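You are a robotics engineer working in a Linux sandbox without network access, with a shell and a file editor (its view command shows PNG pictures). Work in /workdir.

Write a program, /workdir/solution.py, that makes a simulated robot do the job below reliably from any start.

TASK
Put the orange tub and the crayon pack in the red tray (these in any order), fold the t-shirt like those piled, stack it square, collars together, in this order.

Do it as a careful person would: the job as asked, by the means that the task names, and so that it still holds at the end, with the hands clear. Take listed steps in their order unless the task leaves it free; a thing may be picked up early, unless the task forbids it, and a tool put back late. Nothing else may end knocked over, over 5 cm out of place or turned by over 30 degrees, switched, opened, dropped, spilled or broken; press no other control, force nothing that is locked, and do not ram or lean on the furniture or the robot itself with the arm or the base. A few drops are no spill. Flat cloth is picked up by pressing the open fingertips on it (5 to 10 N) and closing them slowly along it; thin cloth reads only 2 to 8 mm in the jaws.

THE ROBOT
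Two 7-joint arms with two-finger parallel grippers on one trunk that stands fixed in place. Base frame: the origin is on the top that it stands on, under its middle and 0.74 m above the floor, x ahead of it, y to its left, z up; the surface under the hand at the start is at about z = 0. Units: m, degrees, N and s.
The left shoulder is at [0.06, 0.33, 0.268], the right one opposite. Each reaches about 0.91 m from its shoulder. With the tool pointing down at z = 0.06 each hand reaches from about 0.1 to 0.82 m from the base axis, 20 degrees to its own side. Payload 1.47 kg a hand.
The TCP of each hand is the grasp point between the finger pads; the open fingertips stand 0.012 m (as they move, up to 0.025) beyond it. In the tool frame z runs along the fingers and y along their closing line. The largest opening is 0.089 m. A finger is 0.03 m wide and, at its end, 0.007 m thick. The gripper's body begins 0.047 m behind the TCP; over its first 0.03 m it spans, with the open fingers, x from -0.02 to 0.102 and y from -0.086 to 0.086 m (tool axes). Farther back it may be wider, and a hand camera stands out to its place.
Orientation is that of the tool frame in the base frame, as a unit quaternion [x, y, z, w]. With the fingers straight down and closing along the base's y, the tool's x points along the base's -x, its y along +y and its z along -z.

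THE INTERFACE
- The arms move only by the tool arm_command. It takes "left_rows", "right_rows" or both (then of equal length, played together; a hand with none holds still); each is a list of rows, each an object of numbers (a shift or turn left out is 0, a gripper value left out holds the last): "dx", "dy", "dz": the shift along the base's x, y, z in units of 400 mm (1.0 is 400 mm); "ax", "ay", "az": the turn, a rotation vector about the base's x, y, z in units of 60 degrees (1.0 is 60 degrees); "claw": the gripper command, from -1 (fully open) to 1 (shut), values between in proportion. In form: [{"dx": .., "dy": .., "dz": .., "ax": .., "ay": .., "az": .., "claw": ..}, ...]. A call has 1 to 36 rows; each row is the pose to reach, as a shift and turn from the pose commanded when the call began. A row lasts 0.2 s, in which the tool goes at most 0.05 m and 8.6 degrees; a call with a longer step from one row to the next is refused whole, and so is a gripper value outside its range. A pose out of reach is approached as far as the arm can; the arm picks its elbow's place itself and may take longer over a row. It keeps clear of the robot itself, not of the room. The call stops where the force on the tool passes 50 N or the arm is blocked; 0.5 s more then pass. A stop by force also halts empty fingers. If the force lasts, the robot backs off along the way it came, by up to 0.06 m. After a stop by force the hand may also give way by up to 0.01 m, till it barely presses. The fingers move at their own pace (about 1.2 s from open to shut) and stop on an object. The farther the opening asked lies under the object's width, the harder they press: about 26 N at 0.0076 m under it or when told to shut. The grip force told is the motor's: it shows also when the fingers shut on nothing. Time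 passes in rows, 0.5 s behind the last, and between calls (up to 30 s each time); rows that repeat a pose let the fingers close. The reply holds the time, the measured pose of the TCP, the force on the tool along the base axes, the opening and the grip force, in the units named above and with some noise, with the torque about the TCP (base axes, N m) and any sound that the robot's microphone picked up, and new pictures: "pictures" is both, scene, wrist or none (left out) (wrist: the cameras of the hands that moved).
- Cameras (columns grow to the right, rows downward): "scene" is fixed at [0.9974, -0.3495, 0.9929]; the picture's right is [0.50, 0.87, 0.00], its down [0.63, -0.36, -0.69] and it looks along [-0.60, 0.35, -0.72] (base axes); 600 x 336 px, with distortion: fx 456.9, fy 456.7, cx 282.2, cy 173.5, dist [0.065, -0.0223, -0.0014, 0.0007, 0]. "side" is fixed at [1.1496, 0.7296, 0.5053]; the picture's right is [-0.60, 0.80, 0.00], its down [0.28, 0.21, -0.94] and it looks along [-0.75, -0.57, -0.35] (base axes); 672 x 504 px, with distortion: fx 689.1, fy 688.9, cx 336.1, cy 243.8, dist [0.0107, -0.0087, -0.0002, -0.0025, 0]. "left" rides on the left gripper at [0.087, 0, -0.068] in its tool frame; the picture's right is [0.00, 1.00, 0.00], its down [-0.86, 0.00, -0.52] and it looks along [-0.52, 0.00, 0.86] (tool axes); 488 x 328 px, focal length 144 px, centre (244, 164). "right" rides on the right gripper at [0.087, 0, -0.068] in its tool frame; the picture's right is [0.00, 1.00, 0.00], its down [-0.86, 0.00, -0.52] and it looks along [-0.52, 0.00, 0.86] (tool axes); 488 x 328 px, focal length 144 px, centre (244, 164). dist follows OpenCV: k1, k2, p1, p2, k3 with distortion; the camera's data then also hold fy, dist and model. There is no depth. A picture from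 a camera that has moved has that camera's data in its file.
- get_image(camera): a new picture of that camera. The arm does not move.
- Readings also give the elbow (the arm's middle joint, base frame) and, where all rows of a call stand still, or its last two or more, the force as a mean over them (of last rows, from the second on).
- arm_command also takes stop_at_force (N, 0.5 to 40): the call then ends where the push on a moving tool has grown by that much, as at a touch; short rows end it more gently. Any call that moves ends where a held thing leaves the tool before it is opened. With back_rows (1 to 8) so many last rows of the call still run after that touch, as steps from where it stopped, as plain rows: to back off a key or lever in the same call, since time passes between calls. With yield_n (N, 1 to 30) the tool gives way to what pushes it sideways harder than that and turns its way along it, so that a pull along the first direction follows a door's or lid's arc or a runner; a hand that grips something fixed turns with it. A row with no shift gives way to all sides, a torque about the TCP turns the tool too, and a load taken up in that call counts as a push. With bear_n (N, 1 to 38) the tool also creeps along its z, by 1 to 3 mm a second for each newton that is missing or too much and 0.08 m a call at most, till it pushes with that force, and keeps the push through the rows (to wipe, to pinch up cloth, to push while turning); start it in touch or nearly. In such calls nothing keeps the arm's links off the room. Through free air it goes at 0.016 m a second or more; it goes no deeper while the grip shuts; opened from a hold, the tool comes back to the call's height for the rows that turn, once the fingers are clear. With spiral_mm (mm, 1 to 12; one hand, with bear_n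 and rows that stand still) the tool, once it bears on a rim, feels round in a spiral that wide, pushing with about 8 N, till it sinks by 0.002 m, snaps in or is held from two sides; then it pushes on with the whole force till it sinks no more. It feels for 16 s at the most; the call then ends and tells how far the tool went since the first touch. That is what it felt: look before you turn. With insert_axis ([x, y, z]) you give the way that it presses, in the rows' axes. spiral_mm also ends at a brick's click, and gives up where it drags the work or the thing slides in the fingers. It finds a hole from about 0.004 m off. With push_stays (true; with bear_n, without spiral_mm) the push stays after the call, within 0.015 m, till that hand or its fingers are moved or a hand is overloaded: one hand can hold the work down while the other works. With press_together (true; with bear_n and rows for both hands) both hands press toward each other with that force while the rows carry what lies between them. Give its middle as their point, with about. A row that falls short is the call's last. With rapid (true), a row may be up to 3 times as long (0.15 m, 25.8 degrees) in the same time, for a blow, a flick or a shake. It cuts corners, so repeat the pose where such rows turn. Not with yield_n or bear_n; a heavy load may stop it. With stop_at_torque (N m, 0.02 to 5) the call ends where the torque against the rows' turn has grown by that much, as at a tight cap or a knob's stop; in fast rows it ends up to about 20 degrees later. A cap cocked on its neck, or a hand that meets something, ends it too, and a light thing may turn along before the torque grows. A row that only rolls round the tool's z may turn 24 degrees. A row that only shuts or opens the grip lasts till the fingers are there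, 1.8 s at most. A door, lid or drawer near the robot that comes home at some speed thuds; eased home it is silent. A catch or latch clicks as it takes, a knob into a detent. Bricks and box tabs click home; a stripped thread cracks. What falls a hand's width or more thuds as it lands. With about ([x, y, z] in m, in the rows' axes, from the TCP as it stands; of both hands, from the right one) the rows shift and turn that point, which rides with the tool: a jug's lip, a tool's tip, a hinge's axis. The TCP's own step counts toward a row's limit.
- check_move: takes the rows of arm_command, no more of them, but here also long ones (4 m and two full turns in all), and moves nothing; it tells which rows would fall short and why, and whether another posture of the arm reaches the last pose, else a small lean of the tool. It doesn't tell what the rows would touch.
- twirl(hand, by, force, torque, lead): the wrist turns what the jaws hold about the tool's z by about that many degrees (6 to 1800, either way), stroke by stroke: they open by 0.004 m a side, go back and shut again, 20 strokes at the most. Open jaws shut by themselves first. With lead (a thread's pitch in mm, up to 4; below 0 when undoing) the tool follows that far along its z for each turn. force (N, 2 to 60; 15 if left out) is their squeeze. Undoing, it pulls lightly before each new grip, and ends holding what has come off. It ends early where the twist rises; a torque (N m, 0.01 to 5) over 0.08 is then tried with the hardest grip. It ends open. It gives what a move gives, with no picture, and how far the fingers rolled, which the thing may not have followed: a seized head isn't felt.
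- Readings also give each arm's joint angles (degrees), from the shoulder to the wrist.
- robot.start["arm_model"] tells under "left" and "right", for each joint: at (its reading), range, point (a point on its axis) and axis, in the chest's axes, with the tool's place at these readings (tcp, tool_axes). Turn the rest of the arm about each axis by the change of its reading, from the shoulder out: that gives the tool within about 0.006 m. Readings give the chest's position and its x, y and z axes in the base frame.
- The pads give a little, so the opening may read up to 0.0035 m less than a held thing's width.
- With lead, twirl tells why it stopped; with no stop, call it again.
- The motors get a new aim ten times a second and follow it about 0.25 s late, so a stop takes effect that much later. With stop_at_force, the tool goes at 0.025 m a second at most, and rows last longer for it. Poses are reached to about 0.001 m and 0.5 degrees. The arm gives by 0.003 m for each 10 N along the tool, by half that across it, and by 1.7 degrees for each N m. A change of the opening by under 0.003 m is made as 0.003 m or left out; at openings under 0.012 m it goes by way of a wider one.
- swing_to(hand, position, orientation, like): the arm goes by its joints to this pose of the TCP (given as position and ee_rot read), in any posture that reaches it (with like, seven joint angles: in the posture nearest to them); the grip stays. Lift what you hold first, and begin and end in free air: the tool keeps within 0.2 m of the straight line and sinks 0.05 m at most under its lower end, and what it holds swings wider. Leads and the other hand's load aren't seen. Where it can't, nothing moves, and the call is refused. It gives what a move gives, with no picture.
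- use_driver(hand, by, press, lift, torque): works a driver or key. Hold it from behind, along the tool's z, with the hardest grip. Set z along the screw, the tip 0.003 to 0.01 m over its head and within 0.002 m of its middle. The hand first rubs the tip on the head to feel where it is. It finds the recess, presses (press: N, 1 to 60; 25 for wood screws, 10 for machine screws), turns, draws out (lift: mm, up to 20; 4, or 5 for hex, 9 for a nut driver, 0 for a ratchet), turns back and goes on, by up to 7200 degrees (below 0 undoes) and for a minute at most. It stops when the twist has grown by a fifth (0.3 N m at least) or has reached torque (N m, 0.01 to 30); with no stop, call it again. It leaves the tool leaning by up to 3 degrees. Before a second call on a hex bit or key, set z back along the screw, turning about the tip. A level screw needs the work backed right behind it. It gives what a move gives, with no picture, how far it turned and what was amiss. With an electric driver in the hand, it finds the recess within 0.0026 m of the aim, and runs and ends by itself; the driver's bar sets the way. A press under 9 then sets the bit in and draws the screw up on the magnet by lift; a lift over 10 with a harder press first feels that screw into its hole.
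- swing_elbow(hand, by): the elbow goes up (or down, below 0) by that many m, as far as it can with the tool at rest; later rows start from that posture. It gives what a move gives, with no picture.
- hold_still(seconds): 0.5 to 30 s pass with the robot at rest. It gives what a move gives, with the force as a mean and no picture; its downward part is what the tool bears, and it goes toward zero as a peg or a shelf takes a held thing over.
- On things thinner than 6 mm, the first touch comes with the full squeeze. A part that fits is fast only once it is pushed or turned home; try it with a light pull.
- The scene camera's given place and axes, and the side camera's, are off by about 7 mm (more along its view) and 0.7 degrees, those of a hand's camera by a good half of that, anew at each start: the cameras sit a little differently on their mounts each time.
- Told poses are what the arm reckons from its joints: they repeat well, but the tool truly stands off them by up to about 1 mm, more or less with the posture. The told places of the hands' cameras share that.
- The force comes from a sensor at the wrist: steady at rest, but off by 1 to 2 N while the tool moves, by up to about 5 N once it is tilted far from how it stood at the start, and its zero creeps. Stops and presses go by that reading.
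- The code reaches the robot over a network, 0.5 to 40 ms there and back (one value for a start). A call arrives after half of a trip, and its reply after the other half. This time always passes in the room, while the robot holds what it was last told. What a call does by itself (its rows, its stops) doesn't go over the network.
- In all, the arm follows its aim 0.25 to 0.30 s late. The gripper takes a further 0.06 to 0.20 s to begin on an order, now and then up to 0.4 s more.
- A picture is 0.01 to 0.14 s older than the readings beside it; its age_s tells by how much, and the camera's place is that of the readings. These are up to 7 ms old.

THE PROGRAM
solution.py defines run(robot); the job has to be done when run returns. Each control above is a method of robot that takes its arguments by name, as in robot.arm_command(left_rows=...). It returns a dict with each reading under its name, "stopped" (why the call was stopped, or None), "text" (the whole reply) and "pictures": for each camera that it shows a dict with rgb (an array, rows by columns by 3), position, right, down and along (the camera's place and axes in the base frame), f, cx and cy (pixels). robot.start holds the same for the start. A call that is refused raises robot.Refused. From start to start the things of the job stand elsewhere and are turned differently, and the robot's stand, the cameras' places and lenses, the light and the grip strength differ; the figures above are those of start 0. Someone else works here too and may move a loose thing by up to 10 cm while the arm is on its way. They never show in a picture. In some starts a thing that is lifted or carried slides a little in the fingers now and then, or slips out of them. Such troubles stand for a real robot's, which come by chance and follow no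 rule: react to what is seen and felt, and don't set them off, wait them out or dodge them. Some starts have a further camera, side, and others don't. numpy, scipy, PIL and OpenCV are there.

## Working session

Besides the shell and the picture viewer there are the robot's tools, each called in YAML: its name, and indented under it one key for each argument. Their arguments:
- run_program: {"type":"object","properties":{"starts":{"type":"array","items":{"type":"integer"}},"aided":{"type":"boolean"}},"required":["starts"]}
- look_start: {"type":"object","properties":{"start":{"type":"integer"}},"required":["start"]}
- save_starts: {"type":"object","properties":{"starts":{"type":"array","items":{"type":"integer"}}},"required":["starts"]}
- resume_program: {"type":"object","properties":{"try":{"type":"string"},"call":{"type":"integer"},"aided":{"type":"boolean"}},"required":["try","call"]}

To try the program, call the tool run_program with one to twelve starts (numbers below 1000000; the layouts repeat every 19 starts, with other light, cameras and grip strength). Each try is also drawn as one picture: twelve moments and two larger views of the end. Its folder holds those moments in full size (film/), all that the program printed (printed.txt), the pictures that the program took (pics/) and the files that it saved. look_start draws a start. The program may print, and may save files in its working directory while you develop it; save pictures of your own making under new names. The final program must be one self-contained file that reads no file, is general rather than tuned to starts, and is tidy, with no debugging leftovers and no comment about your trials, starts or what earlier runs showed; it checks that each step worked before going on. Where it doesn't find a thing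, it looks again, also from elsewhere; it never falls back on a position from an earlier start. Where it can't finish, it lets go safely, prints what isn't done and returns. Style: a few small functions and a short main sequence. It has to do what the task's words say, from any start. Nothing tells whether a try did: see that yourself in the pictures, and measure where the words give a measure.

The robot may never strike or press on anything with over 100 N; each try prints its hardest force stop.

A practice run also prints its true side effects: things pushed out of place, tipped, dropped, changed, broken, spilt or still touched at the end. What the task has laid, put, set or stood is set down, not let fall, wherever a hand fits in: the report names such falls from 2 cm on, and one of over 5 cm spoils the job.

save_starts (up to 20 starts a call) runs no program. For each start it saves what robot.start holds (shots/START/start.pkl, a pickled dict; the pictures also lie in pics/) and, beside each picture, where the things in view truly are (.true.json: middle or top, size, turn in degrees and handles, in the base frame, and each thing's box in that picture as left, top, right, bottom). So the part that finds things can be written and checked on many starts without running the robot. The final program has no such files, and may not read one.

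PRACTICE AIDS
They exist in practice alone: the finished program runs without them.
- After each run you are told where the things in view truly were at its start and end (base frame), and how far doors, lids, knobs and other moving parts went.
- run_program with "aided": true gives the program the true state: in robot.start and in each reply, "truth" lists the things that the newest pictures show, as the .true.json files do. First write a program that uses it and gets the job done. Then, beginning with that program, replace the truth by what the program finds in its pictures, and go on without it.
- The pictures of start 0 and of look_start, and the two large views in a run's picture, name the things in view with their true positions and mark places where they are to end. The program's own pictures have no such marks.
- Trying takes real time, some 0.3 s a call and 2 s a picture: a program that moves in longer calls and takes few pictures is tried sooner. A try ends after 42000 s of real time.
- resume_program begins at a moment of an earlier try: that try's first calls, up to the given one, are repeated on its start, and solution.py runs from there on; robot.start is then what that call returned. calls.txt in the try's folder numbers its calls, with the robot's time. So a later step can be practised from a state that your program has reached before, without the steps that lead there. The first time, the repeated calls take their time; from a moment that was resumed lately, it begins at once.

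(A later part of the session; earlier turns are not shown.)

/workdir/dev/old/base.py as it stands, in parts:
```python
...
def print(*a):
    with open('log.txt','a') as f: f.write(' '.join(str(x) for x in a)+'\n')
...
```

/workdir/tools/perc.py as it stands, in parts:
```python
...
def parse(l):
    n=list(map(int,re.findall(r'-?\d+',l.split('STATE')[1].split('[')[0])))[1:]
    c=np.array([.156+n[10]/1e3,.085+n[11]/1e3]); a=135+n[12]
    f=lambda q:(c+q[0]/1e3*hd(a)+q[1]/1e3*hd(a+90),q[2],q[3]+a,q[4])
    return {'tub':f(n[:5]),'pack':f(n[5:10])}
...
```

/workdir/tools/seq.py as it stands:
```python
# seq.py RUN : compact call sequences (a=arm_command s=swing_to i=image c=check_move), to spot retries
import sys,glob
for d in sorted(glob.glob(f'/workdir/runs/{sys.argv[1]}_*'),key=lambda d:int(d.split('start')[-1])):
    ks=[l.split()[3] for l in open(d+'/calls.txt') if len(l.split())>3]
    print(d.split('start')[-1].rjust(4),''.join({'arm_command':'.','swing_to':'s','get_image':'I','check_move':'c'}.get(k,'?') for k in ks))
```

run_program:
  starts: [88,89,90,91,92,93,94,95,96,97,98,99]

```text
start 88: the program ran to its end; ended at 194 s after 124 calls; force stops 0; side effects: none; picture: runs/037_start88/film.png
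truly, at the start (base frame, m): orange tub middle [0.305, 0.022, 0.021], turned -84.0 degrees; odds tray top [0.156, 0.085, 0.004], turned 135.0 degrees; crayon pack middle [0.261, -0.091, 0.011], turned 120.0 degrees; blue t-shirt middle [0.452, 0.308, 0.002], its own corners (two of the hem, then the upper outer ends) [[0.5, 0.027, 0.002], [0.733, 0.264, 0.002], [0.547, 0.568, 0.003], [0.193, 0.208, 0.003]], the middle of its top edge [0.307, 0.45, 0.002], 100% lying open; red tray middle [0.156, 0.085, 0.015], turned 135.0 degrees
truly, at the end (base frame, m): orange tub middle [0.122, 0.116, 0.025], turned -84.0 degrees; odds tray top [0.156, 0.086, 0.004], turned 135.0 degrees; crayon pack middle [0.178, 0.059, 0.015], turned 135.0 degrees; blue t-shirt middle [0.81, 0.564, 0.052], its own corners (two of the hem, then the upper outer ends) [[0.723, 0.582, 0.043], [0.726, 0.618, 0.043], [0.771, 0.531, 0.052], [0.796, 0.605, 0.043]], the middle of its top edge [0.703, 0.607, 0.043], 29% lying open; red tray middle [0.156, 0.086, 0.015], turned 135.0 degrees

start 89: the program ran to its end; ended at 188 s after 124 calls; force stops 0; side effects: none; picture: runs/037_start89/film.png
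truly, at the start (base frame, m): orange tub middle [0.197, -0.147, 0.021], turned 19.0 degrees; odds tray top [0.156, 0.085, 0.004], turned 135.0 degrees; crayon pack middle [0.304, -0.073, 0.011], turned -173.0 degrees; blue t-shirt middle [0.446, 0.309, 0.002], its own corners (two of the hem, then the upper outer ends) [[0.491, 0.028, 0.002], [0.727, 0.262, 0.002], [0.544, 0.568, 0.003], [0.186, 0.213, 0.003]], the middle of its top edge [0.303, 0.453, 0.002], 100% lying open; folded blue t-shirt middle [0.788, 0.498, 0.031], turned 50.0 degrees; red tray middle [0.156, 0.085, 0.015], turned 135.0 degrees; folded blue t-shirt middle [0.781, 0.511, 0.01], turned 47.0 degrees
truly, at the end (base frame, m): orange tub middle [0.127, 0.115, 0.025], turned 18.0 degrees; odds tray top [0.156, 0.086, 0.004], turned 135.0 degrees; crayon pack middle [0.179, 0.058, 0.015], turned 134.0 degrees; blue t-shirt middle [0.796, 0.493, 0.053], its own corners (two of the hem, then the upper outer ends) [[0.724, 0.541, 0.043], [0.737, 0.571, 0.043], [0.746, 0.472, 0.051], [0.8, 0.542, 0.043]], the middle of its top edge [0.712, 0.572, 0.043], 29% lying open; folded blue t-shirt middle [0.793, 0.495, 0.031], turned 50.0 degrees; folded blue t-shirt middle [0.783, 0.506, 0.01], turned 48.0 degrees; red tray middle [0.156, 0.086, 0.015], turned 135.0 degrees

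start 90: the program ran to its end; ended at 192 s after 124 calls; force stops 0; side effects: none; picture: runs/037_start90/film.png
truly, at the start (base frame, m): orange tub middle [0.338, 0.065, 0.021], turned 19.0 degrees; odds tray top [0.156, 0.085, 0.004], turned 135.0 degrees; crayon pack middle [0.236, -0.082, 0.011], turned 170.0 degrees; blue t-shirt middle [0.452, 0.326, 0.002], its own corners (two of the hem, then the upper outer ends) [[0.498, 0.045, 0.002], [0.733, 0.28, 0.002], [0.549, 0.586, 0.003], [0.192, 0.229, 0.003]], the middle of its top edge [0.308, 0.47, 0.002], 100% lying open; folded blue t-shirt middle [0.733, 0.599, 0.031], turned 49.0 degrees; folded blue t-shirt middle [0.727, 0.612, 0.01], turned 47.0 degrees; red tray middle [0.156, 0.085, 0.015], turned 135.0 degrees
truly, at the end (base frame, m): orange tub middle [0.124, 0.115, 0.025], turned 19.0 degrees; odds tray top [0.156, 0.086, 0.004], turned 135.0 degrees; crayon pack middle [0.177, 0.06, 0.015], turned 134.0 degrees; blue t-shirt middle [0.741, 0.595, 0.052], its own corners (two of the hem, then the upper outer ends) [[0.66, 0.644, 0.043], [0.686, 0.674, 0.043], [0.69, 0.574, 0.051], [0.75, 0.642, 0.043]], the middle of its top edge [0.657, 0.674, 0.044], 29% lying open; red tray middle [0.156, 0.086, 0.015], turned 135.0 degrees

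start 91: the program ran to its end; ended at 200 s after 123 calls; force stops 0; side effects: none; picture: runs/037_start91/film.png
truly, at the start (base frame, m): orange tub middle [0.449, -0.013, 0.021], turned 57.0 degrees; odds tray top [0.156, 0.085, 0.004], turned 135.0 degrees; crayon pack middle [0.273, -0.136, 0.011], turned -156.0 degrees; blue t-shirt middle [0.452, 0.326, 0.002], its own corners (two of the hem, then the upper outer ends) [[0.498, 0.045, 0.002], [0.733, 0.28, 0.002], [0.549, 0.586, 0.003], [0.192, 0.229, 0.003]], the middle of its top edge [0.308, 0.47, 0.002], 100% lying open; red tray middle [0.156, 0.085, 0.015], turned 135.0 degrees
truly, at the end (base frame, m): orange tub middle [0.126, 0.116, 0.025], turned 55.0 degrees; odds tray top [0.156, 0.086, 0.004], turned 135.0 degrees; crayon pack middle [0.179, 0.062, 0.015], turned 135.0 degrees; blue t-shirt middle [0.791, 0.558, 0.052], its own corners (two of the hem, then the upper outer ends) [[0.733, 0.636, 0.043], [0.768, 0.651, 0.043], [0.742, 0.552, 0.051], [0.816, 0.605, 0.043]], the middle of its top edge [0.742, 0.662, 0.043], 29% lying open; red tray middle [0.156, 0.086, 0.015], turned 135.0 degrees

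start 92: the program ran to its end; ended at 194 s after 130 calls; force stops 0; side effects: none; picture: runs/037_start92/film.png
truly, at the start (base frame, m): orange tub middle [0.386, 0.076, 0.021], turned 36.0 degrees; odds tray top [0.156, 0.085, 0.004], turned 135.0 degrees; crayon pack middle [0.228, -0.122, 0.011], turned -128.0 degrees; blue t-shirt middle [0.452, 0.326, 0.002], its own corners (two of the hem, then the upper outer ends) [[0.498, 0.045, 0.002], [0.733, 0.28, 0.002], [0.549, 0.586, 0.003], [0.192, 0.229, 0.003]], the middle of its top edge [0.308, 0.47, 0.002], 100% lying open; red tray middle [0.156, 0.085, 0.015], turned 135.0 degrees
truly, at the end (base frame, m): orange tub middle [0.126, 0.114, 0.025], turned 35.0 degrees; odds tray top [0.156, 0.086, 0.004], turned 135.0 degrees; crayon pack middle [0.179, 0.06, 0.015], turned -45.0 degrees; blue t-shirt middle [0.761, 0.575, 0.053], its own corners (two of the hem, then the upper outer ends) [[0.7, 0.645, 0.043], [0.723, 0.667, 0.043], [0.712, 0.563, 0.051], [0.771, 0.629, 0.043]], the middle of its top edge [0.698, 0.671, 0.043], 29% lying open; folded blue t-shirt middle [0.754, 0.576, 0.031], turned 36.0 degrees; folded blue t-shirt middle [0.757, 0.592, 0.01], turned 35.0 degrees; red tray middle [0.156, 0.086, 0.015], turned 135.0 degrees

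start 93: the program ran to its end; ended at 197 s after 125 calls; force stops 0; side effects: none; picture: runs/037_start93/film.png
truly, at the start (base frame, m): orange tub middle [0.256, 0.156, 0.021], turned -165.0 degrees; odds tray top [0.156, 0.085, 0.004], turned 135.0 degrees; crayon pack middle [0.345, 0.087, 0.011], turned 51.0 degrees; blue t-shirt middle [0.452, 0.326, 0.002], its own corners (two of the hem, then the upper outer ends) [[0.498, 0.045, 0.002], [0.733, 0.28, 0.002], [0.549, 0.586, 0.003], [0.192, 0.229, 0.003]], the middle of its top edge [0.308, 0.47, 0.002], 100% lying open; red tray middle [0.156, 0.085, 0.015], turned 135.0 degrees
truly, at the end (base frame, m): orange tub middle [0.122, 0.117, 0.025], turned -120.0 degrees; odds tray top [0.156, 0.086, 0.004], turned 135.0 degrees; crayon pack middle [0.179, 0.061, 0.015], turned 135.0 degrees; blue t-shirt middle [0.787, 0.533, 0.052], its own corners (two of the hem, then the upper outer ends) [[0.704, 0.556, 0.043], [0.704, 0.589, 0.043], [0.751, 0.496, 0.052], [0.771, 0.584, 0.043]], the middle of its top edge [0.683, 0.576, 0.043], 29% lying open; red tray middle [0.156, 0.086, 0.015], turned 135.0 degrees

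start 94: the program ran to its end; ended at 195 s after 123 calls; force stops 0; side effects: none; picture: runs/037_start94/film.png
truly, at the start (base frame, m): orange tub middle [0.229, -0.148, 0.021], turned 130.0 degrees; odds tray top [0.156, 0.085, 0.004], turned 135.0 degrees; crayon pack middle [0.348, 0.038, 0.011], turned -62.0 degrees; blue t-shirt middle [0.452, 0.326, 0.002], its own corners (two of the hem, then the upper outer ends) [[0.498, 0.045, 0.002], [0.733, 0.28, 0.002], [0.549, 0.586, 0.003], [0.192, 0.229, 0.003]], the middle of its top edge [0.308, 0.47, 0.002], 100% lying open; red tray middle [0.156, 0.085, 0.015], turned 135.0 degrees
truly, at the end (base frame, m): orange tub middle [0.127, 0.113, 0.025], turned 130.0 degrees; odds tray top [0.156, 0.085, 0.004], turned 135.0 degrees; crayon pack middle [0.18, 0.059, 0.015], turned -45.0 degrees; blue t-shirt middle [0.745, 0.569, 0.052], its own corners (two of the hem, then the upper outer ends) [[0.676, 0.633, 0.043], [0.698, 0.655, 0.043], [0.695, 0.552, 0.051], [0.762, 0.624, 0.043]], the middle of its top edge [0.672, 0.657, 0.044], 28% lying open; folded blue t-shirt middle [0.742, 0.567, 0.031], turned 41.0 degrees; folded blue t-shirt middle [0.74, 0.581, 0.01], turned 39.0 degrees; red tray middle [0.156, 0.085, 0.015], turned 135.0 degrees

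start 95: the program ran to its end; ended at 192 s after 125 calls; force stops 0; side effects: none; picture: runs/037_start95/film.png
truly, at the start (base frame, m): orange tub middle [0.47, 0.014, 0.021], turned 41.0 degrees; odds tray top [0.156, 0.085, 0.004], turned 135.0 degrees; crayon pack middle [0.232, -0.11, 0.011], turned -89.0 degrees; blue t-shirt middle [0.452, 0.326, 0.002], its own corners (two of the hem, then the upper outer ends) [[0.498, 0.045, 0.002], [0.733, 0.28, 0.002], [0.549, 0.586, 0.003], [0.192, 0.229, 0.003]], the middle of its top edge [0.308, 0.47, 0.002], 100% lying open; folded blue t-shirt middle [0.728, 0.637, 0.031], turned 49.0 degrees
truly, at the end (base frame, m): orange tub middle [0.125, 0.114, 0.025], turned 41.0 degrees; odds tray top [0.156, 0.085, 0.004], turned 135.0 degrees; crayon pack middle [0.177, 0.061, 0.015], turned -46.0 degrees; blue t-shirt middle [0.736, 0.63, 0.052], its own corners (two of the hem, then the upper outer ends) [[0.666, 0.683, 0.043], [0.732, 0.714, 0.057], [0.686, 0.622, 0.051], [0.741, 0.683, 0.043]], the middle of its top edge [0.65, 0.708, 0.042], 29% lying open; folded blue t-shirt middle [0.734, 0.632, 0.031], turned 47.0 degrees; folded blue t-shirt middle [0.724, 0.643, 0.01], turned 47.0 degrees; red tray middle [0.156, 0.085, 0.015], turned 135.0 degrees

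start 96: the program ran to its end; ended at 205 s after 123 calls; force stops 0; side effects: none; picture: runs/037_start96/film.png
truly, at the start (base frame, m): orange tub middle [0.369, 0.062, 0.021], turned -66.0 degrees; odds tray top [0.156, 0.085, 0.004], turned 135.0 degrees; crayon pack middle [0.093, -0.078, 0.011], turned -64.0 degrees; blue t-shirt middle [0.452, 0.326, 0.002], its own corners (two of the hem, then the upper outer ends) [[0.498, 0.045, 0.002], [0.733, 0.28, 0.002], [0.549, 0.586, 0.003], [0.192, 0.229, 0.003]], the middle of its top edge [0.308, 0.47, 0.002], 100% lying open; red tray middle [0.156, 0.085, 0.015], turned 135.0 degrees
truly, at the end (base frame, m): orange tub middle [0.122, 0.116, 0.025], turned -67.0 degrees; odds tray top [0.156, 0.086, 0.004], turned 135.0 degrees; crayon pack middle [0.175, 0.062, 0.015], turned -45.0 degrees; blue t-shirt middle [0.793, 0.52, 0.052], its own corners (two of the hem, then the upper outer ends) [[0.757, 0.604, 0.043], [0.792, 0.596, 0.043], [0.739, 0.532, 0.051], [0.83, 0.565, 0.043]], the middle of its top edge [0.766, 0.634, 0.042], 29% lying open; red tray middle [0.156, 0.086, 0.015], turned 135.0 degrees

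start 97: the simulator could not run this start; take another

start 98: the simulator could not run this start; take another

start 99: the program ran to its end; ended at 225 s after 144 calls; force stops 0; side effects: none; picture: runs/037_start99/film.png
truly, at the start (base frame, m): orange tub middle [0.258, -0.052, 0.021], turned 13.0 degrees; odds tray top [0.156, 0.085, 0.004], turned 135.0 degrees; crayon pack middle [0.137, -0.093, 0.011], turned 145.0 degrees; blue t-shirt middle [0.42, 0.321, 0.002], its own corners (two of the hem, then the upper outer ends) [[0.474, 0.041, 0.002], [0.702, 0.283, 0.002], [0.51, 0.583, 0.003], [0.163, 0.216, 0.003]], the middle of its top edge [0.272, 0.46, 0.002], 100% lying open; red tray middle [0.156, 0.085, 0.015], turned 135.0 degrees
truly, at the end (base frame, m): orange tub middle [0.126, 0.114, 0.025], turned 13.0 degrees; odds tray top [0.155, 0.086, 0.004], turned 135.0 degrees; crayon pack middle [0.178, 0.061, 0.015], turned 134.0 degrees; blue t-shirt middle [0.789, 0.533, 0.053], its own corners (two of the hem, then the upper outer ends) [[0.697, 0.57, 0.043], [0.719, 0.601, 0.043], [0.748, 0.502, 0.052], [0.784, 0.589, 0.043]], the middle of its top edge [0.694, 0.593, 0.048], 28% lying open; folded blue t-shirt middle [0.786, 0.531, 0.031], turned 59.0 degrees; folded blue t-shirt middle [0.774, 0.538, 0.01], turned 58.0 degrees; red tray middle [0.155, 0.086, 0.015], turned 135.0 degrees
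```

```bash
cd /workdir; cat tools/fres.py | head -50; tail -n 5 runs/037_*/printed.txt; python3 tools/seq.py 037; python3 tools/fres.py 037; ls runs | grep 037
```

```text
# fres.py RUN... : ortho views (pile before | stack at work place | stack at home) and measures, from pics/
import sys,os,glob; sys.path.insert(0,'/workdir/tools'); from geo import *
G={}; exec(''.join(open(f).read() for f in sorted(glob.glob('/workdir/dev/p[0-24]_*.py'))),G)
hd=G['heading']; Sheet=G['Sheet']
def load(f,errs):
    cam=loadpic(f); cam={k:np.array(v) if isinstance(v,list) else v for k,v in cam.items()}
    e=np.median(errs,0); cam['position']=cam['position']+e@np.array([cam['right'],cam['down'],cam['along']]); return cam
def find(cam,z):
    r=[s for s in map(G['folded_shirt'],G['cloth_outlines'](cam,z)) if s]
    return min(r,key=lambda s:G['distance'](s.middle(),cam['position'])) if r else None
def tile(cam,c,a,z,txt,box=None):
    im=ortho(cam,c,a-90,0.3,0.3,0.001,z)[:300,:300]; im=np.clip(im*(215/np.percentile(im.max(2),90)),0,255).astype(np.uint8).copy()
    if box: cv2.rectangle(im,(150-94,150-114),(150+94,150+114),(255,255,0),1)
    cv2.putText(im,txt,(3,14),0,0.5,(255,0,0),1); return im
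tiles=[]
for run in sorted([d for r in sys.argv[1:] for d in glob.glob(f'/workdir/runs/{r}_*') if os.path.exists(d+'/calls.txt')],key=lambda d:int(d.split('start')[-1])):
    s=run.split('start')[-1]; P=sorted(glob.glob(run+'/pics/*_*.png')); L=[f for f in P if f.endswith('left.png')][1:]
    lastR=[f for f in P if f.endswith('right.png')][-1]
    errs=[e for e in (G['mount_error']({k:np.array(v) if isinstance(v,list) else v for k,v in loadpic(f).items()}) for f in L) if e is not None] or [np.zeros(3)]
    bef=[f for f in L if f<lastR]; aft=[f for f in L if f>lastR]
    if not aft: print(s,'no stack'); continue
    pile=find(load(bef[-1],errs),0.035); home=find(load(bef[2],errs),0.035); c1=load(aft[0],errs); c2=load(aft[-1],errs); st=find(c1,0.058); fin=find(c2,0.055)
    o=Sheet(st.outline-pile.middle(),pile.axis)
    print(s.rjust(4),'pile',(pile.size()*1e3).round(),'stack u %4.0f %4.0f v %4.0f %4.0f'%tuple(1e3*np.array([o.u.min(),o.u.max(),o.v.min(),o.v.max()])),'size',(o.size()*1e3).round(),'| end size',(fin.size()*1e3).round(),'home off %.0f mm %.0f deg'%(1e3*G['distance'](fin.middle(),home.middle()),G['wrap'](fin.axis-home.axis)),'pics',len(bef),len(aft))
    tiles.append(np.hstack([tile(c1,pile.middle(),pile.axis,0.058,s,True),tile(c2,fin.middle(),fin.axis,0.055,s+' end')]))
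while len(tiles)%3: tiles.append(np.zeros_like(tiles[0]))
save('/workdir/out/a.png',np.vstack([np.hstack(tiles[i:i+3]) for i in range(0,len(tiles),3)]))
==> runs/037_start88/printed.txt <==

==> runs/037_start89/printed.txt <==

==> runs/037_start90/printed.txt <==

==> runs/037_start91/printed.txt <==

==> runs/037_start92/printed.txt <==

==> runs/037_start93/printed.txt <==

==> runs/037_start94/printed.txt <==

==> runs/037_start95/printed.txt <==

==> runs/037_start96/printed.txt <==

==> runs/037_start97/printed.txt <==

==> runs/037_start98/printed.txt <==

==> runs/037_start99/printed.txt <==
  88 ss.Ic.Ic.I.......Ic.Ic.I.......I..s.Is.I..........s.I..s.I..s.I........s.I.s.Is.I.............s...........s.I..s.Is......s.I
  89 ss.Ic.Ic.I.......Ic.Ic.I.......I..s.Is.I..........s.I..s.I..s.I........s.I.s.Is.I.............s...........s.I..s.Is......s.I
  90 ss.Ic.Ic.I.......Ic.Ic.I.......I..s.Is.I..........s.I..s.I..s.I........s.I.s.Is.I.............s...........s.I..s.Is......s.I
  91 ss.Ic.Ic.I.......Ic.Ic.I.......I..s.Is.I..........s.I..s.I..s.I........s.I.s.Is.I............s...........s.I..s.Is......s.I
  92 ss.Ic.Ic.I.......Ic.Ic.Ic.Ic.I.......I..s.Is.I..........s.I..s.I..s.I........s.I.s.Is.I.............s...........s.I..s.Is......s.I
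  93 ss.Ic.Ic.I.......Ic.Ic.I.......I..s.Is.I...........s.I..s.I..s.I........s.I.s.Is.I.............s...........s.I..s.Is......s.I
  94 ss.Ic.Ic.I.......Ic.Ic.I.......I..s.Is.I..........s.I..s.I..s.I........s.I.s.Is.I............s...........s.I..s.Is......s.I
  95 ss.Ic.Ic.I.......Ic.Ic.I.......I..s.Is.I...........s.I..s.I..s.I........s.I.s.Is.I.............s...........s.I..s.Is......s.I
  96 ss.Ic.Ic.I.......Ic.Ic.I.......I..s.Is.I..........s.I..s.I..s.I........s.I.s.Is.I............s...........s.I..s.Is......s.I
  88 pile [180. 217.] stack u  -98   97 v -114  113 size [195. 228.] | end size [197. 231.] home off 1 mm -1 deg pics 4 3
  89 pile [181. 218.] stack u  -97   97 v -112  119 size [194. 231.] | end size [195. 235.] home off 2 mm -1 deg pics 4 3
  90 pile [180. 217.] stack u  -94  100 v -114  113 size [194. 227.] | end size [194. 229.] home off 1 mm -1 deg pics 4 3
  91 pile [180. 218.] stack u  -94  103 v -110  119 size [197. 228.] | end size [197. 234.] home off 5 mm -1 deg pics 4 3
  92 pile [181. 219.] stack u  -93  101 v -111  118 size [193. 229.] | end size [196. 232.] home off 8 mm -1 deg pics 4 3
  93 pile [180. 217.] stack u  -95   98 v -105  121 size [193. 226.] | end size [193. 230.] home off 3 mm -0 deg pics 4 3
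  94 pile [179. 216.] stack u  -88  100 v -105  122 size [188. 227.] | end size [189. 231.] home off 5 mm -1 deg pics 4 3
  95 pile [179. 217.] stack u  -97   97 v -111  118 size [194. 229.] | end size [197. 231.] home off 3 mm -3 deg pics 4 3
  96 pile [179. 217.] stack u  -93   94 v -114  119 size [187. 233.] | end size [190. 235.] home off 3 mm -0 deg pics 4 3
  99 pile [181. 219.] stack u  -92   97 v -108  120 size [189. 227.] | end size [190. 233.] home off 3 mm -1 deg pics 6 3
037_start88
037_start89
037_start90
037_start91
037_start92
037_start93
037_start94
037_start95
037_start96
037_start97
037_start98
037_start99Traceback (most recent call last):
  File "/workdir/tools/seq.py", line 4, in <module>
    ks=[l.split()[3] for l in open(d+'/calls.txt') if len(l.split())>3]
                              ~~~~^^^^^^^^^^^^^^^^
FileNotFoundError: [Errno 2] No such file or directory: '/workdir/runs/037_start97/calls.txt'
```

View /workdir/out/a.png

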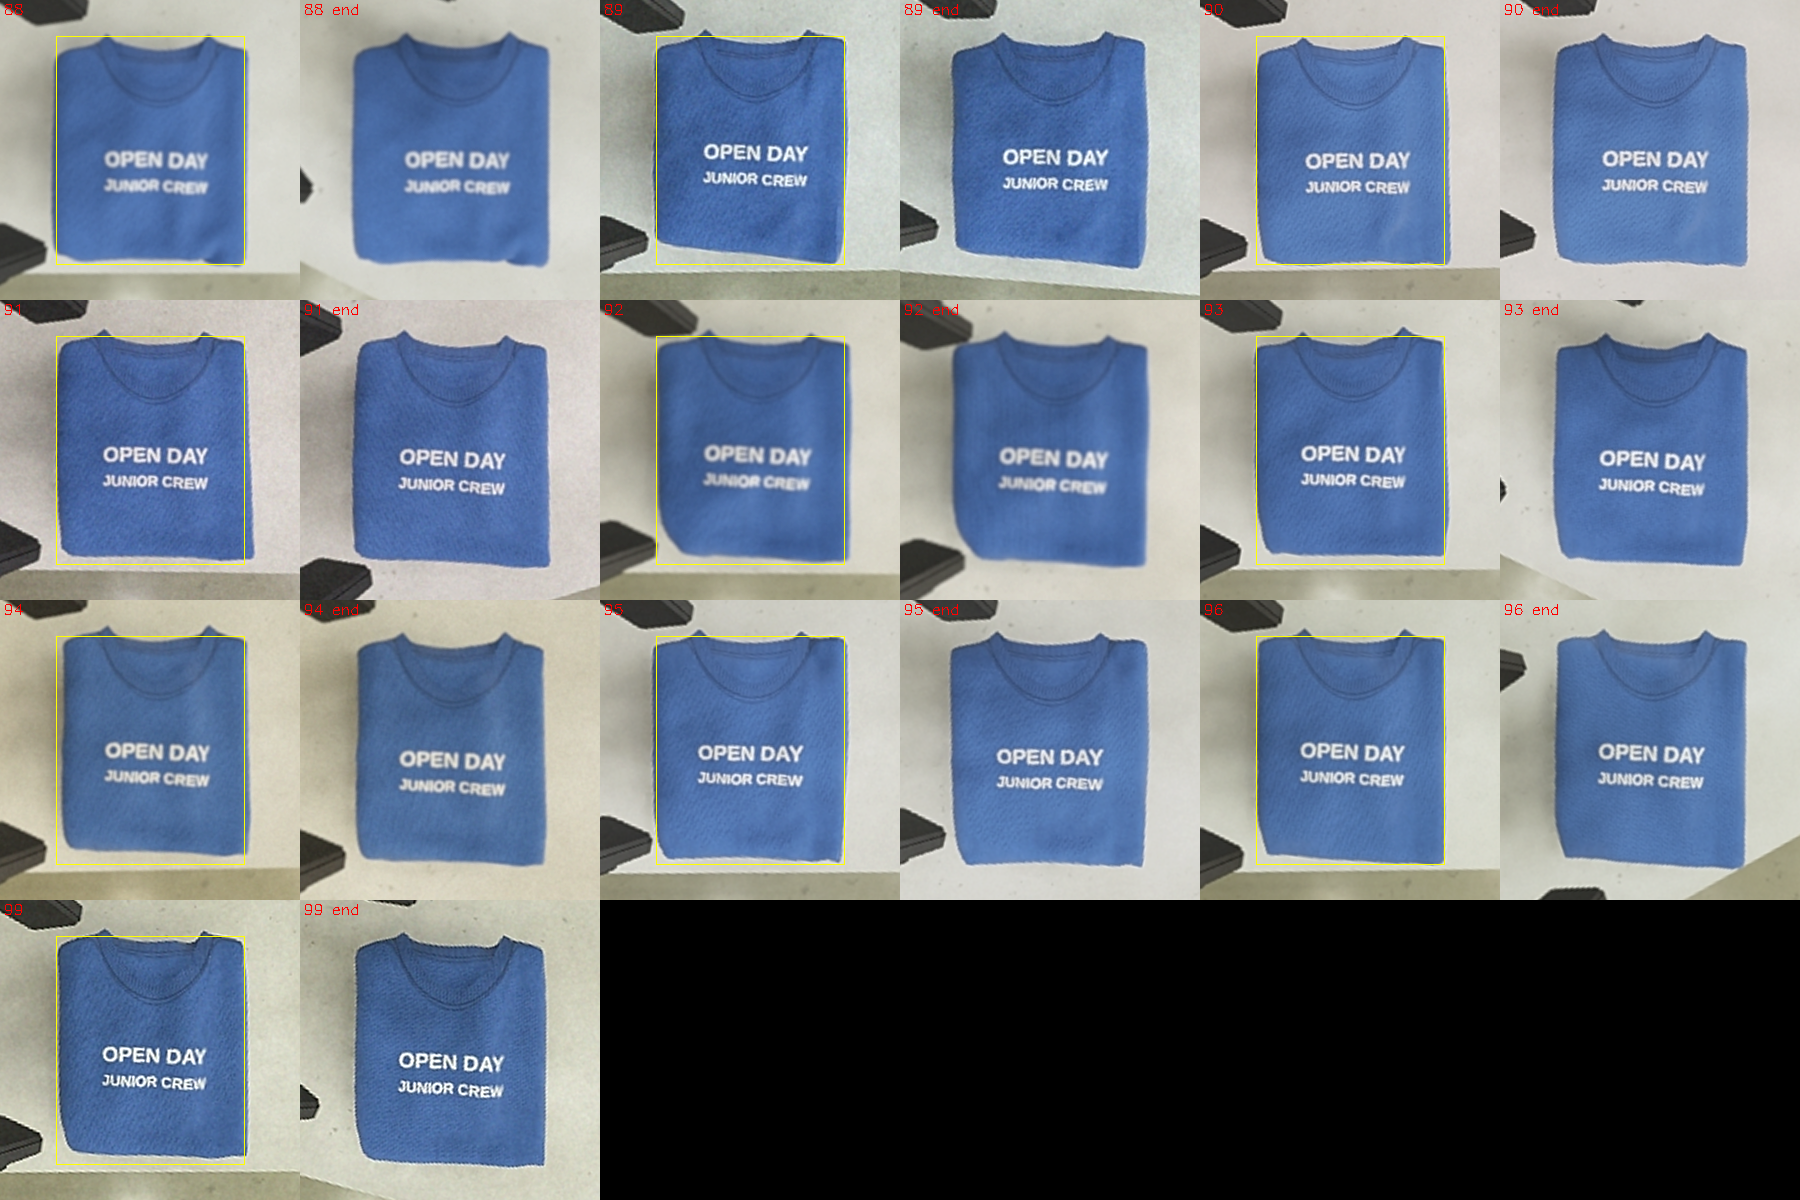

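```bash
cd /workdir; cat tools/seq.py; ls -la runs/037_start97 runs/037_start98; ls runs/037_start97/* | head -20; cut -c1-150 runs/037_start99/calls.txt | sed -n '30,110p'
```

```text
# seq.py RUN : compact call sequences (a=arm_command s=swing_to i=image c=check_move), to spot retries
import sys,glob
for d in sorted(glob.glob(f'/workdir/runs/{sys.argv[1]}_*'),key=lambda d:int(d.split('start')[-1])):
    ks=[l.split()[3] for l in open(d+'/calls.txt') if len(l.split())>3]
    print(d.split('start')[-1].rjust(4),''.join({'arm_command':'.','swing_to':'s','get_image':'I','check_move':'c'}.get(k,'?') for k in ks))
runs/037_start97:
total 64
drwxr-xr-x   4 agent agent  4096 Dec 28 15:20 .
drwxr-xr-x 250 agent agent 12288 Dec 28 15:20 ..
drwxr-xr-x   2 agent agent  4096 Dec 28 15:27 .link
drwxr-xr-x   2 agent agent  4096 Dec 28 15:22 pics
-rw-r--r--   1 agent agent     0 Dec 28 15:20 printed.txt
-rw-r--r--   1 agent agent 37316 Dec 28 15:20 solution.py

runs/037_start98:
total 64
drwxr-xr-x   4 agent agent  4096 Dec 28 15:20 .
drwxr-xr-x 250 agent agent 12288 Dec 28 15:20 ..
drwxr-xr-x   2 agent agent  4096 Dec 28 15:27 .link
drwxr-xr-x   2 agent agent  4096 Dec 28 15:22 pics
-rw-r--r--   1 agent agent     0 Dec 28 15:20 printed.txt
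-rw-r--r--   1 agent agent 37316 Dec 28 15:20 solution.py
runs/037_start97/printed.txt
runs/037_start97/solution.py

runs/037_start97/pics:
000_left.json
000_left.png
000_right.json
000_right.png
000_scene.json
000_scene.png
000_side.json
000_side.png
005_right.json
005_right.png
008_right.json
008_right.png
011_right.json
011_right.png
022_right.json
022_right.png
30 41.6 s arm_command
31 47.4 s arm_command
32 47.4 s get_image
33 48.4 s arm_command
34 50.7 s arm_command
35 54.1 s swing_to
36 55.0 s arm_command
37 55.1 s get_image
38 58.0 s swing_to
39 60.8 s arm_command
40 60.8 s get_image
41 62.6 s arm_command
42 63.3 s arm_command
43 64.1 s arm_command
44 69.8 s arm_command
45 71.8 s arm_command
46 77.0 s arm_command
47 80.0 s arm_command
48 81.1 s arm_command
49 82.3 s arm_command
50 83.2 s arm_command
51 85.7 s swing_to
52 88.8 s arm_command
53 88.8 s get_image
54 89.6 s arm_command
55 91.8 s arm_command
56 93.4 s swing_to
57 94.3 s arm_command
58 94.3 s get_image
59 95.1 s arm_command
60 95.9 s arm_command
61 97.4 s swing_to
62 98.3 s arm_command
63 98.3 s get_image
64 99.9 s arm_command
65 101.7 s arm_command
66 103.7 s arm_command
67 105.2 s arm_command
68 106.5 s arm_command
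69 107.3 s arm_command
70 108.0 s arm_command
71 109.5 s swing_to
72 110.5 s arm_command
73 110.5 s get_image
74 112.0 s arm_command
75 113.9 s arm_command
76 115.9 s arm_command
77 118.2 s arm_command
78 119.4 s arm_command
79 120.9 s arm_command
80 121.7 s arm_command
81 124.0 s swing_to
82 124.9 s arm_command
83 124.9 s get_image
84 127.1 s arm_command
85 129.0 s arm_command
86 131.0 s arm_command
87 134.0 s arm_command
88 135.1 s arm_command
89 136.7 s arm_command
90 137.4 s arm_command
91 138.2 s arm_command
92 139.6 s swing_to
93 140.6 s arm_command
94 140.6 s get_image
95 141.4 s arm_command
96 143.6 s swing_to
97 145.9 s arm_command
98 145.9 s get_image
99 147.6 s swing_to
100 152.7 s arm_command
101 152.7 s get_image
102 154.2 s arm_command
103 155.0 s arm_command
104 155.8 s arm_command
105 156.6 s arm_command
106 159.1 s arm_command
107 160.3 s arm_command
108 165.3 s arm_command
109 168.8 s arm_command
110 170.6 s arm_command
```

```bash
cd /workdir; ls -la --time-style=full-iso runs/037_start97/pics runs/037_start98/pics runs/037_start96/pics | grep png | awk '{print $7,$9}' | head -30 | paste - - - - ; python3 - <<'E'
import glob,cv2,numpy as np
L=sorted(glob.glob('runs/037_start99/pics/*left.png'))[1:]
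print(L)
ims=[cv2.putText(cv2.imread(f),f[-12:],(5,15),0,0.5,(0,0,0),1) for f in L[1:7]]
cv2.imwrite('out/a.png',np.vstack([np.hstack(ims[:3]),np.hstack(ims[3:6])]))
E
```

```text
00:00:00.000000000 000_left.png	00:00:00.000000000 000_right.png	00:00:00.000000000 000_scene.png	00:00:00.000000000 000_side.png
00:00:00.000000000 005_right.png	00:00:00.000000000 008_right.png	00:00:00.000000000 011_right.png	00:00:00.000000000 022_right.png
00:00:00.000000000 026_right.png	00:00:00.000000000 029_right.png	00:00:00.000000000 040_right.png	00:00:00.000000000 046_left.png
00:00:00.000000000 050_right.png	00:00:00.000000000 067_right.png	00:00:00.000000000 073_left.png	00:00:00.000000000 078_left.png
00:00:00.000000000 092_left.png	00:00:00.000000000 097_right.png	00:00:00.000000000 101_right.png	00:00:00.000000000 133_left.png
00:00:00.000000000 138_left.png	00:00:00.000000000 150_left.png	00:00:00.000000000 000_left.png	00:00:00.000000000 000_right.png
00:00:00.000000000 000_scene.png	00:00:00.000000000 000_side.png	00:00:00.000000000 005_right.png	00:00:00.000000000 008_right.png
00:00:00.000000000 011_right.png	00:00:00.000000000 022_right.png		
['runs/037_start99/pics/046_left.png', 'runs/037_start99/pics/073_left.png', 'runs/037_start99/pics/078_left.png', 'runs/037_start99/pics/090_left.png', 'runs/037_start99/pics/103_left.png', 'runs/037_start99/pics/115_left.png', 'runs/037_start99/pics/156_left.png', 'runs/037_start99/pics/161_left.png', 'runs/037_start99/pics/173_left.png']
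```

View /workdir/out/a.png

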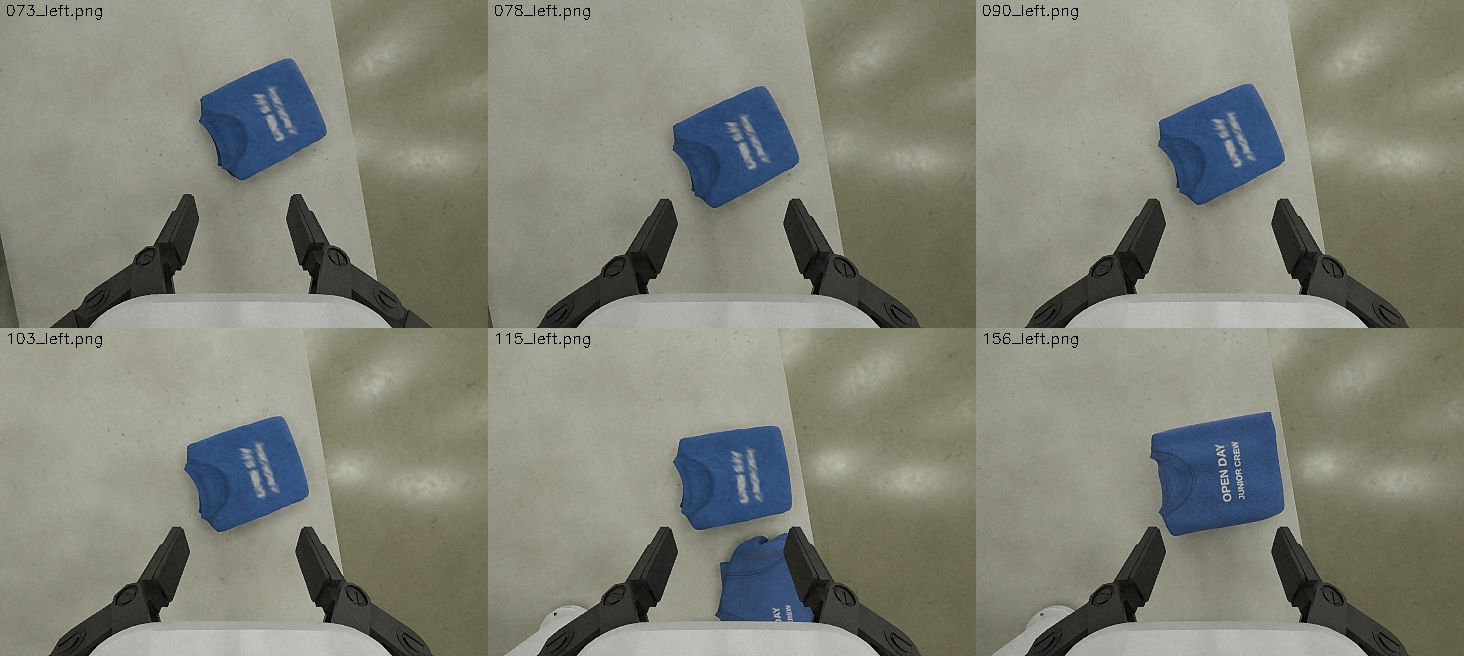

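```bash
cd /workdir; cat tools/slides.py | head -30; python3 tools/slides.py 037 2>&1 | tail -14; ls runs/037_start98/pics | grep png | paste -s
```

```text
import sys,glob,re
for d in sorted([d for r in sys.argv[1:] for d in glob.glob(f'runs/{r}_*')]):
    try: L=open(d+'/log.txt').read().split('\n')
    except: continue
    for i,l in enumerate(L):
        if 'changed by as much' in l and re.search(r'op0\.0(79|80|81)',l) and ' L [' in l:
            print(d[5:].ljust(12),' | '.join(re.sub(r'\[\d+\] t=[\d.]+ L ','',x)[:60].replace('stopped in row','ST').replace(' (left hand)','').replace(', ',',') +('  50N!' if '50 N' in x else '') for x in L[i:i+3]))
000_left.png	000_right.png	000_scene.png	000_side.png	005_right.png	008_right.png	011_right.png	021_right.png	025_right.png	028_right.png	038_right.png	044_left.png	048_right.png
```

```bash
cd /workdir; python3 - <<'E'
import ast,re,collections
src=open('solution.py').read(); t=ast.parse(src)
loads=collections.Counter(n.id for n in ast.walk(t) if isinstance(n,ast.Name) and isinstance(n.ctx,ast.Load))
attrs=collections.Counter(n.attr for n in ast.walk(t) if isinstance(n,ast.Attribute))
for n in ast.walk(t):
    if isinstance(n,(ast.FunctionDef,ast.ClassDef)) and not loads[n.name] and not attrs[n.name]: print('unused def',n.name)
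    if isinstance(n,ast.Name) and isinstance(n.ctx,ast.Store) and not loads[n.id] and n.id!='_': print('unused name',n.id,n.lineno)
    if isinstance(n,(ast.Import,ast.ImportFrom)):
        for a in n.names:
            if not loads[a.asname or a.name]: print('unused import',a.name)
    if isinstance(n,ast.FunctionDef):
        used={x.id for x in ast.walk(n) if isinstance(x,ast.Name) and isinstance(x.ctx,ast.Load)}
        for a in n.args.args:
            if a.arg not in used: print('unused arg',n.name,a.arg)
        for x in ast.walk(n):
            if isinstance(x,ast.Name) and isinstance(x.ctx,ast.Store) and x.id not in used and x.id!='_': print('unused local',n.name,x.id)
F=[(n.end_lineno-n.lineno+1,n.name) for n in ast.walk(t) if isinstance(n,ast.FunctionDef)]
print(len(F),sorted(F)[-6:])
print(re.findall(r'open\(|print\(|truth|log\(|trial|start \d',src))
E
grep -n '#' solution.py | cut -c1-130; cmp solution.py runs/037_start88/solution.py && echo same
```

```text
unused def run
unused def __init__
unused def __init__
unused name round 252
90 [(18, 'fit_solid'), (18, 'push_pile'), (19, 'pinch'), (20, 'pick_up'), (21, 'fold_in_half'), (21, 'fold_onto_pile')]
['open(', 'print(']
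16:# The robot (m, degrees).
19:POSTS = (SHOULDER["left"], SHOULDER["right"], np.zeros(2))  # both columns and the trunk
21:TIP = 0.025  # shut fingertips beyond the TCP
23:TIP_IN_CAMERA = np.array([0.048, 0.021, 0.101])  # an open fingertip: to either side, down and ahead
26:# The table: a point of its front edge, and the directions along that edge and inwards from it.
29:# The things: length, width and height as they stand, then as they may lie after a fall; the range of their hue.
60:# ---------------------------------------------------------------- motion
91:    return up(p, 0.014 * abs(np.sin(np.radians(p[4]))))  # a tilted fingertip stands on its corner
196:# ---------------------------------------------------------------- vision
250:    yaw: float  # of its length
291:    if name == "tub":  # yellow on red has an orange fringe
322:# ---------------------------------------------------------------- into the tray
383:    if not arms.move({"right": grip}, step=0.01, stop_at_force=6):  # a finger may have met the tray's rim
421:# ---------------------------------------------------------------- seeing cloth
424:CREASE_PLACE = on_table(-0.34, 0.014)  # for the halved shirt, in front of the tray
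425:STACK_PLACE = on_table(0.0, 0.15)  # for the pile, where both hands reach it
426:WIDTH, LENGTH = 0.185, 0.222  # of a folded shirt
466:    clear = np.array(mask.shape[::-1]) * [1, 0.75] - 2  # the gripper hides the picture's foot
491:    if sheet.v[sheet.u.argmax()] < (sheet.v.min() + sheet.v.max()) / 2:  # the sleeves are at the collar's end
567:# ---------------------------------------------------------------- folding
569:PRESS = 8.0  # N, on cloth that is pinched up
570:CREASE_SHARE = 0.52  # of the shirt's length, from its shoulders to the first fold
571:SIDE_FOLD = 0.09  # from the shirt's middle line
644:    half += 0.004  # taut
696:# ---------------------------------------------------------------- moving the pile
761:# ---------------------------------------------------------------- the job
same
```

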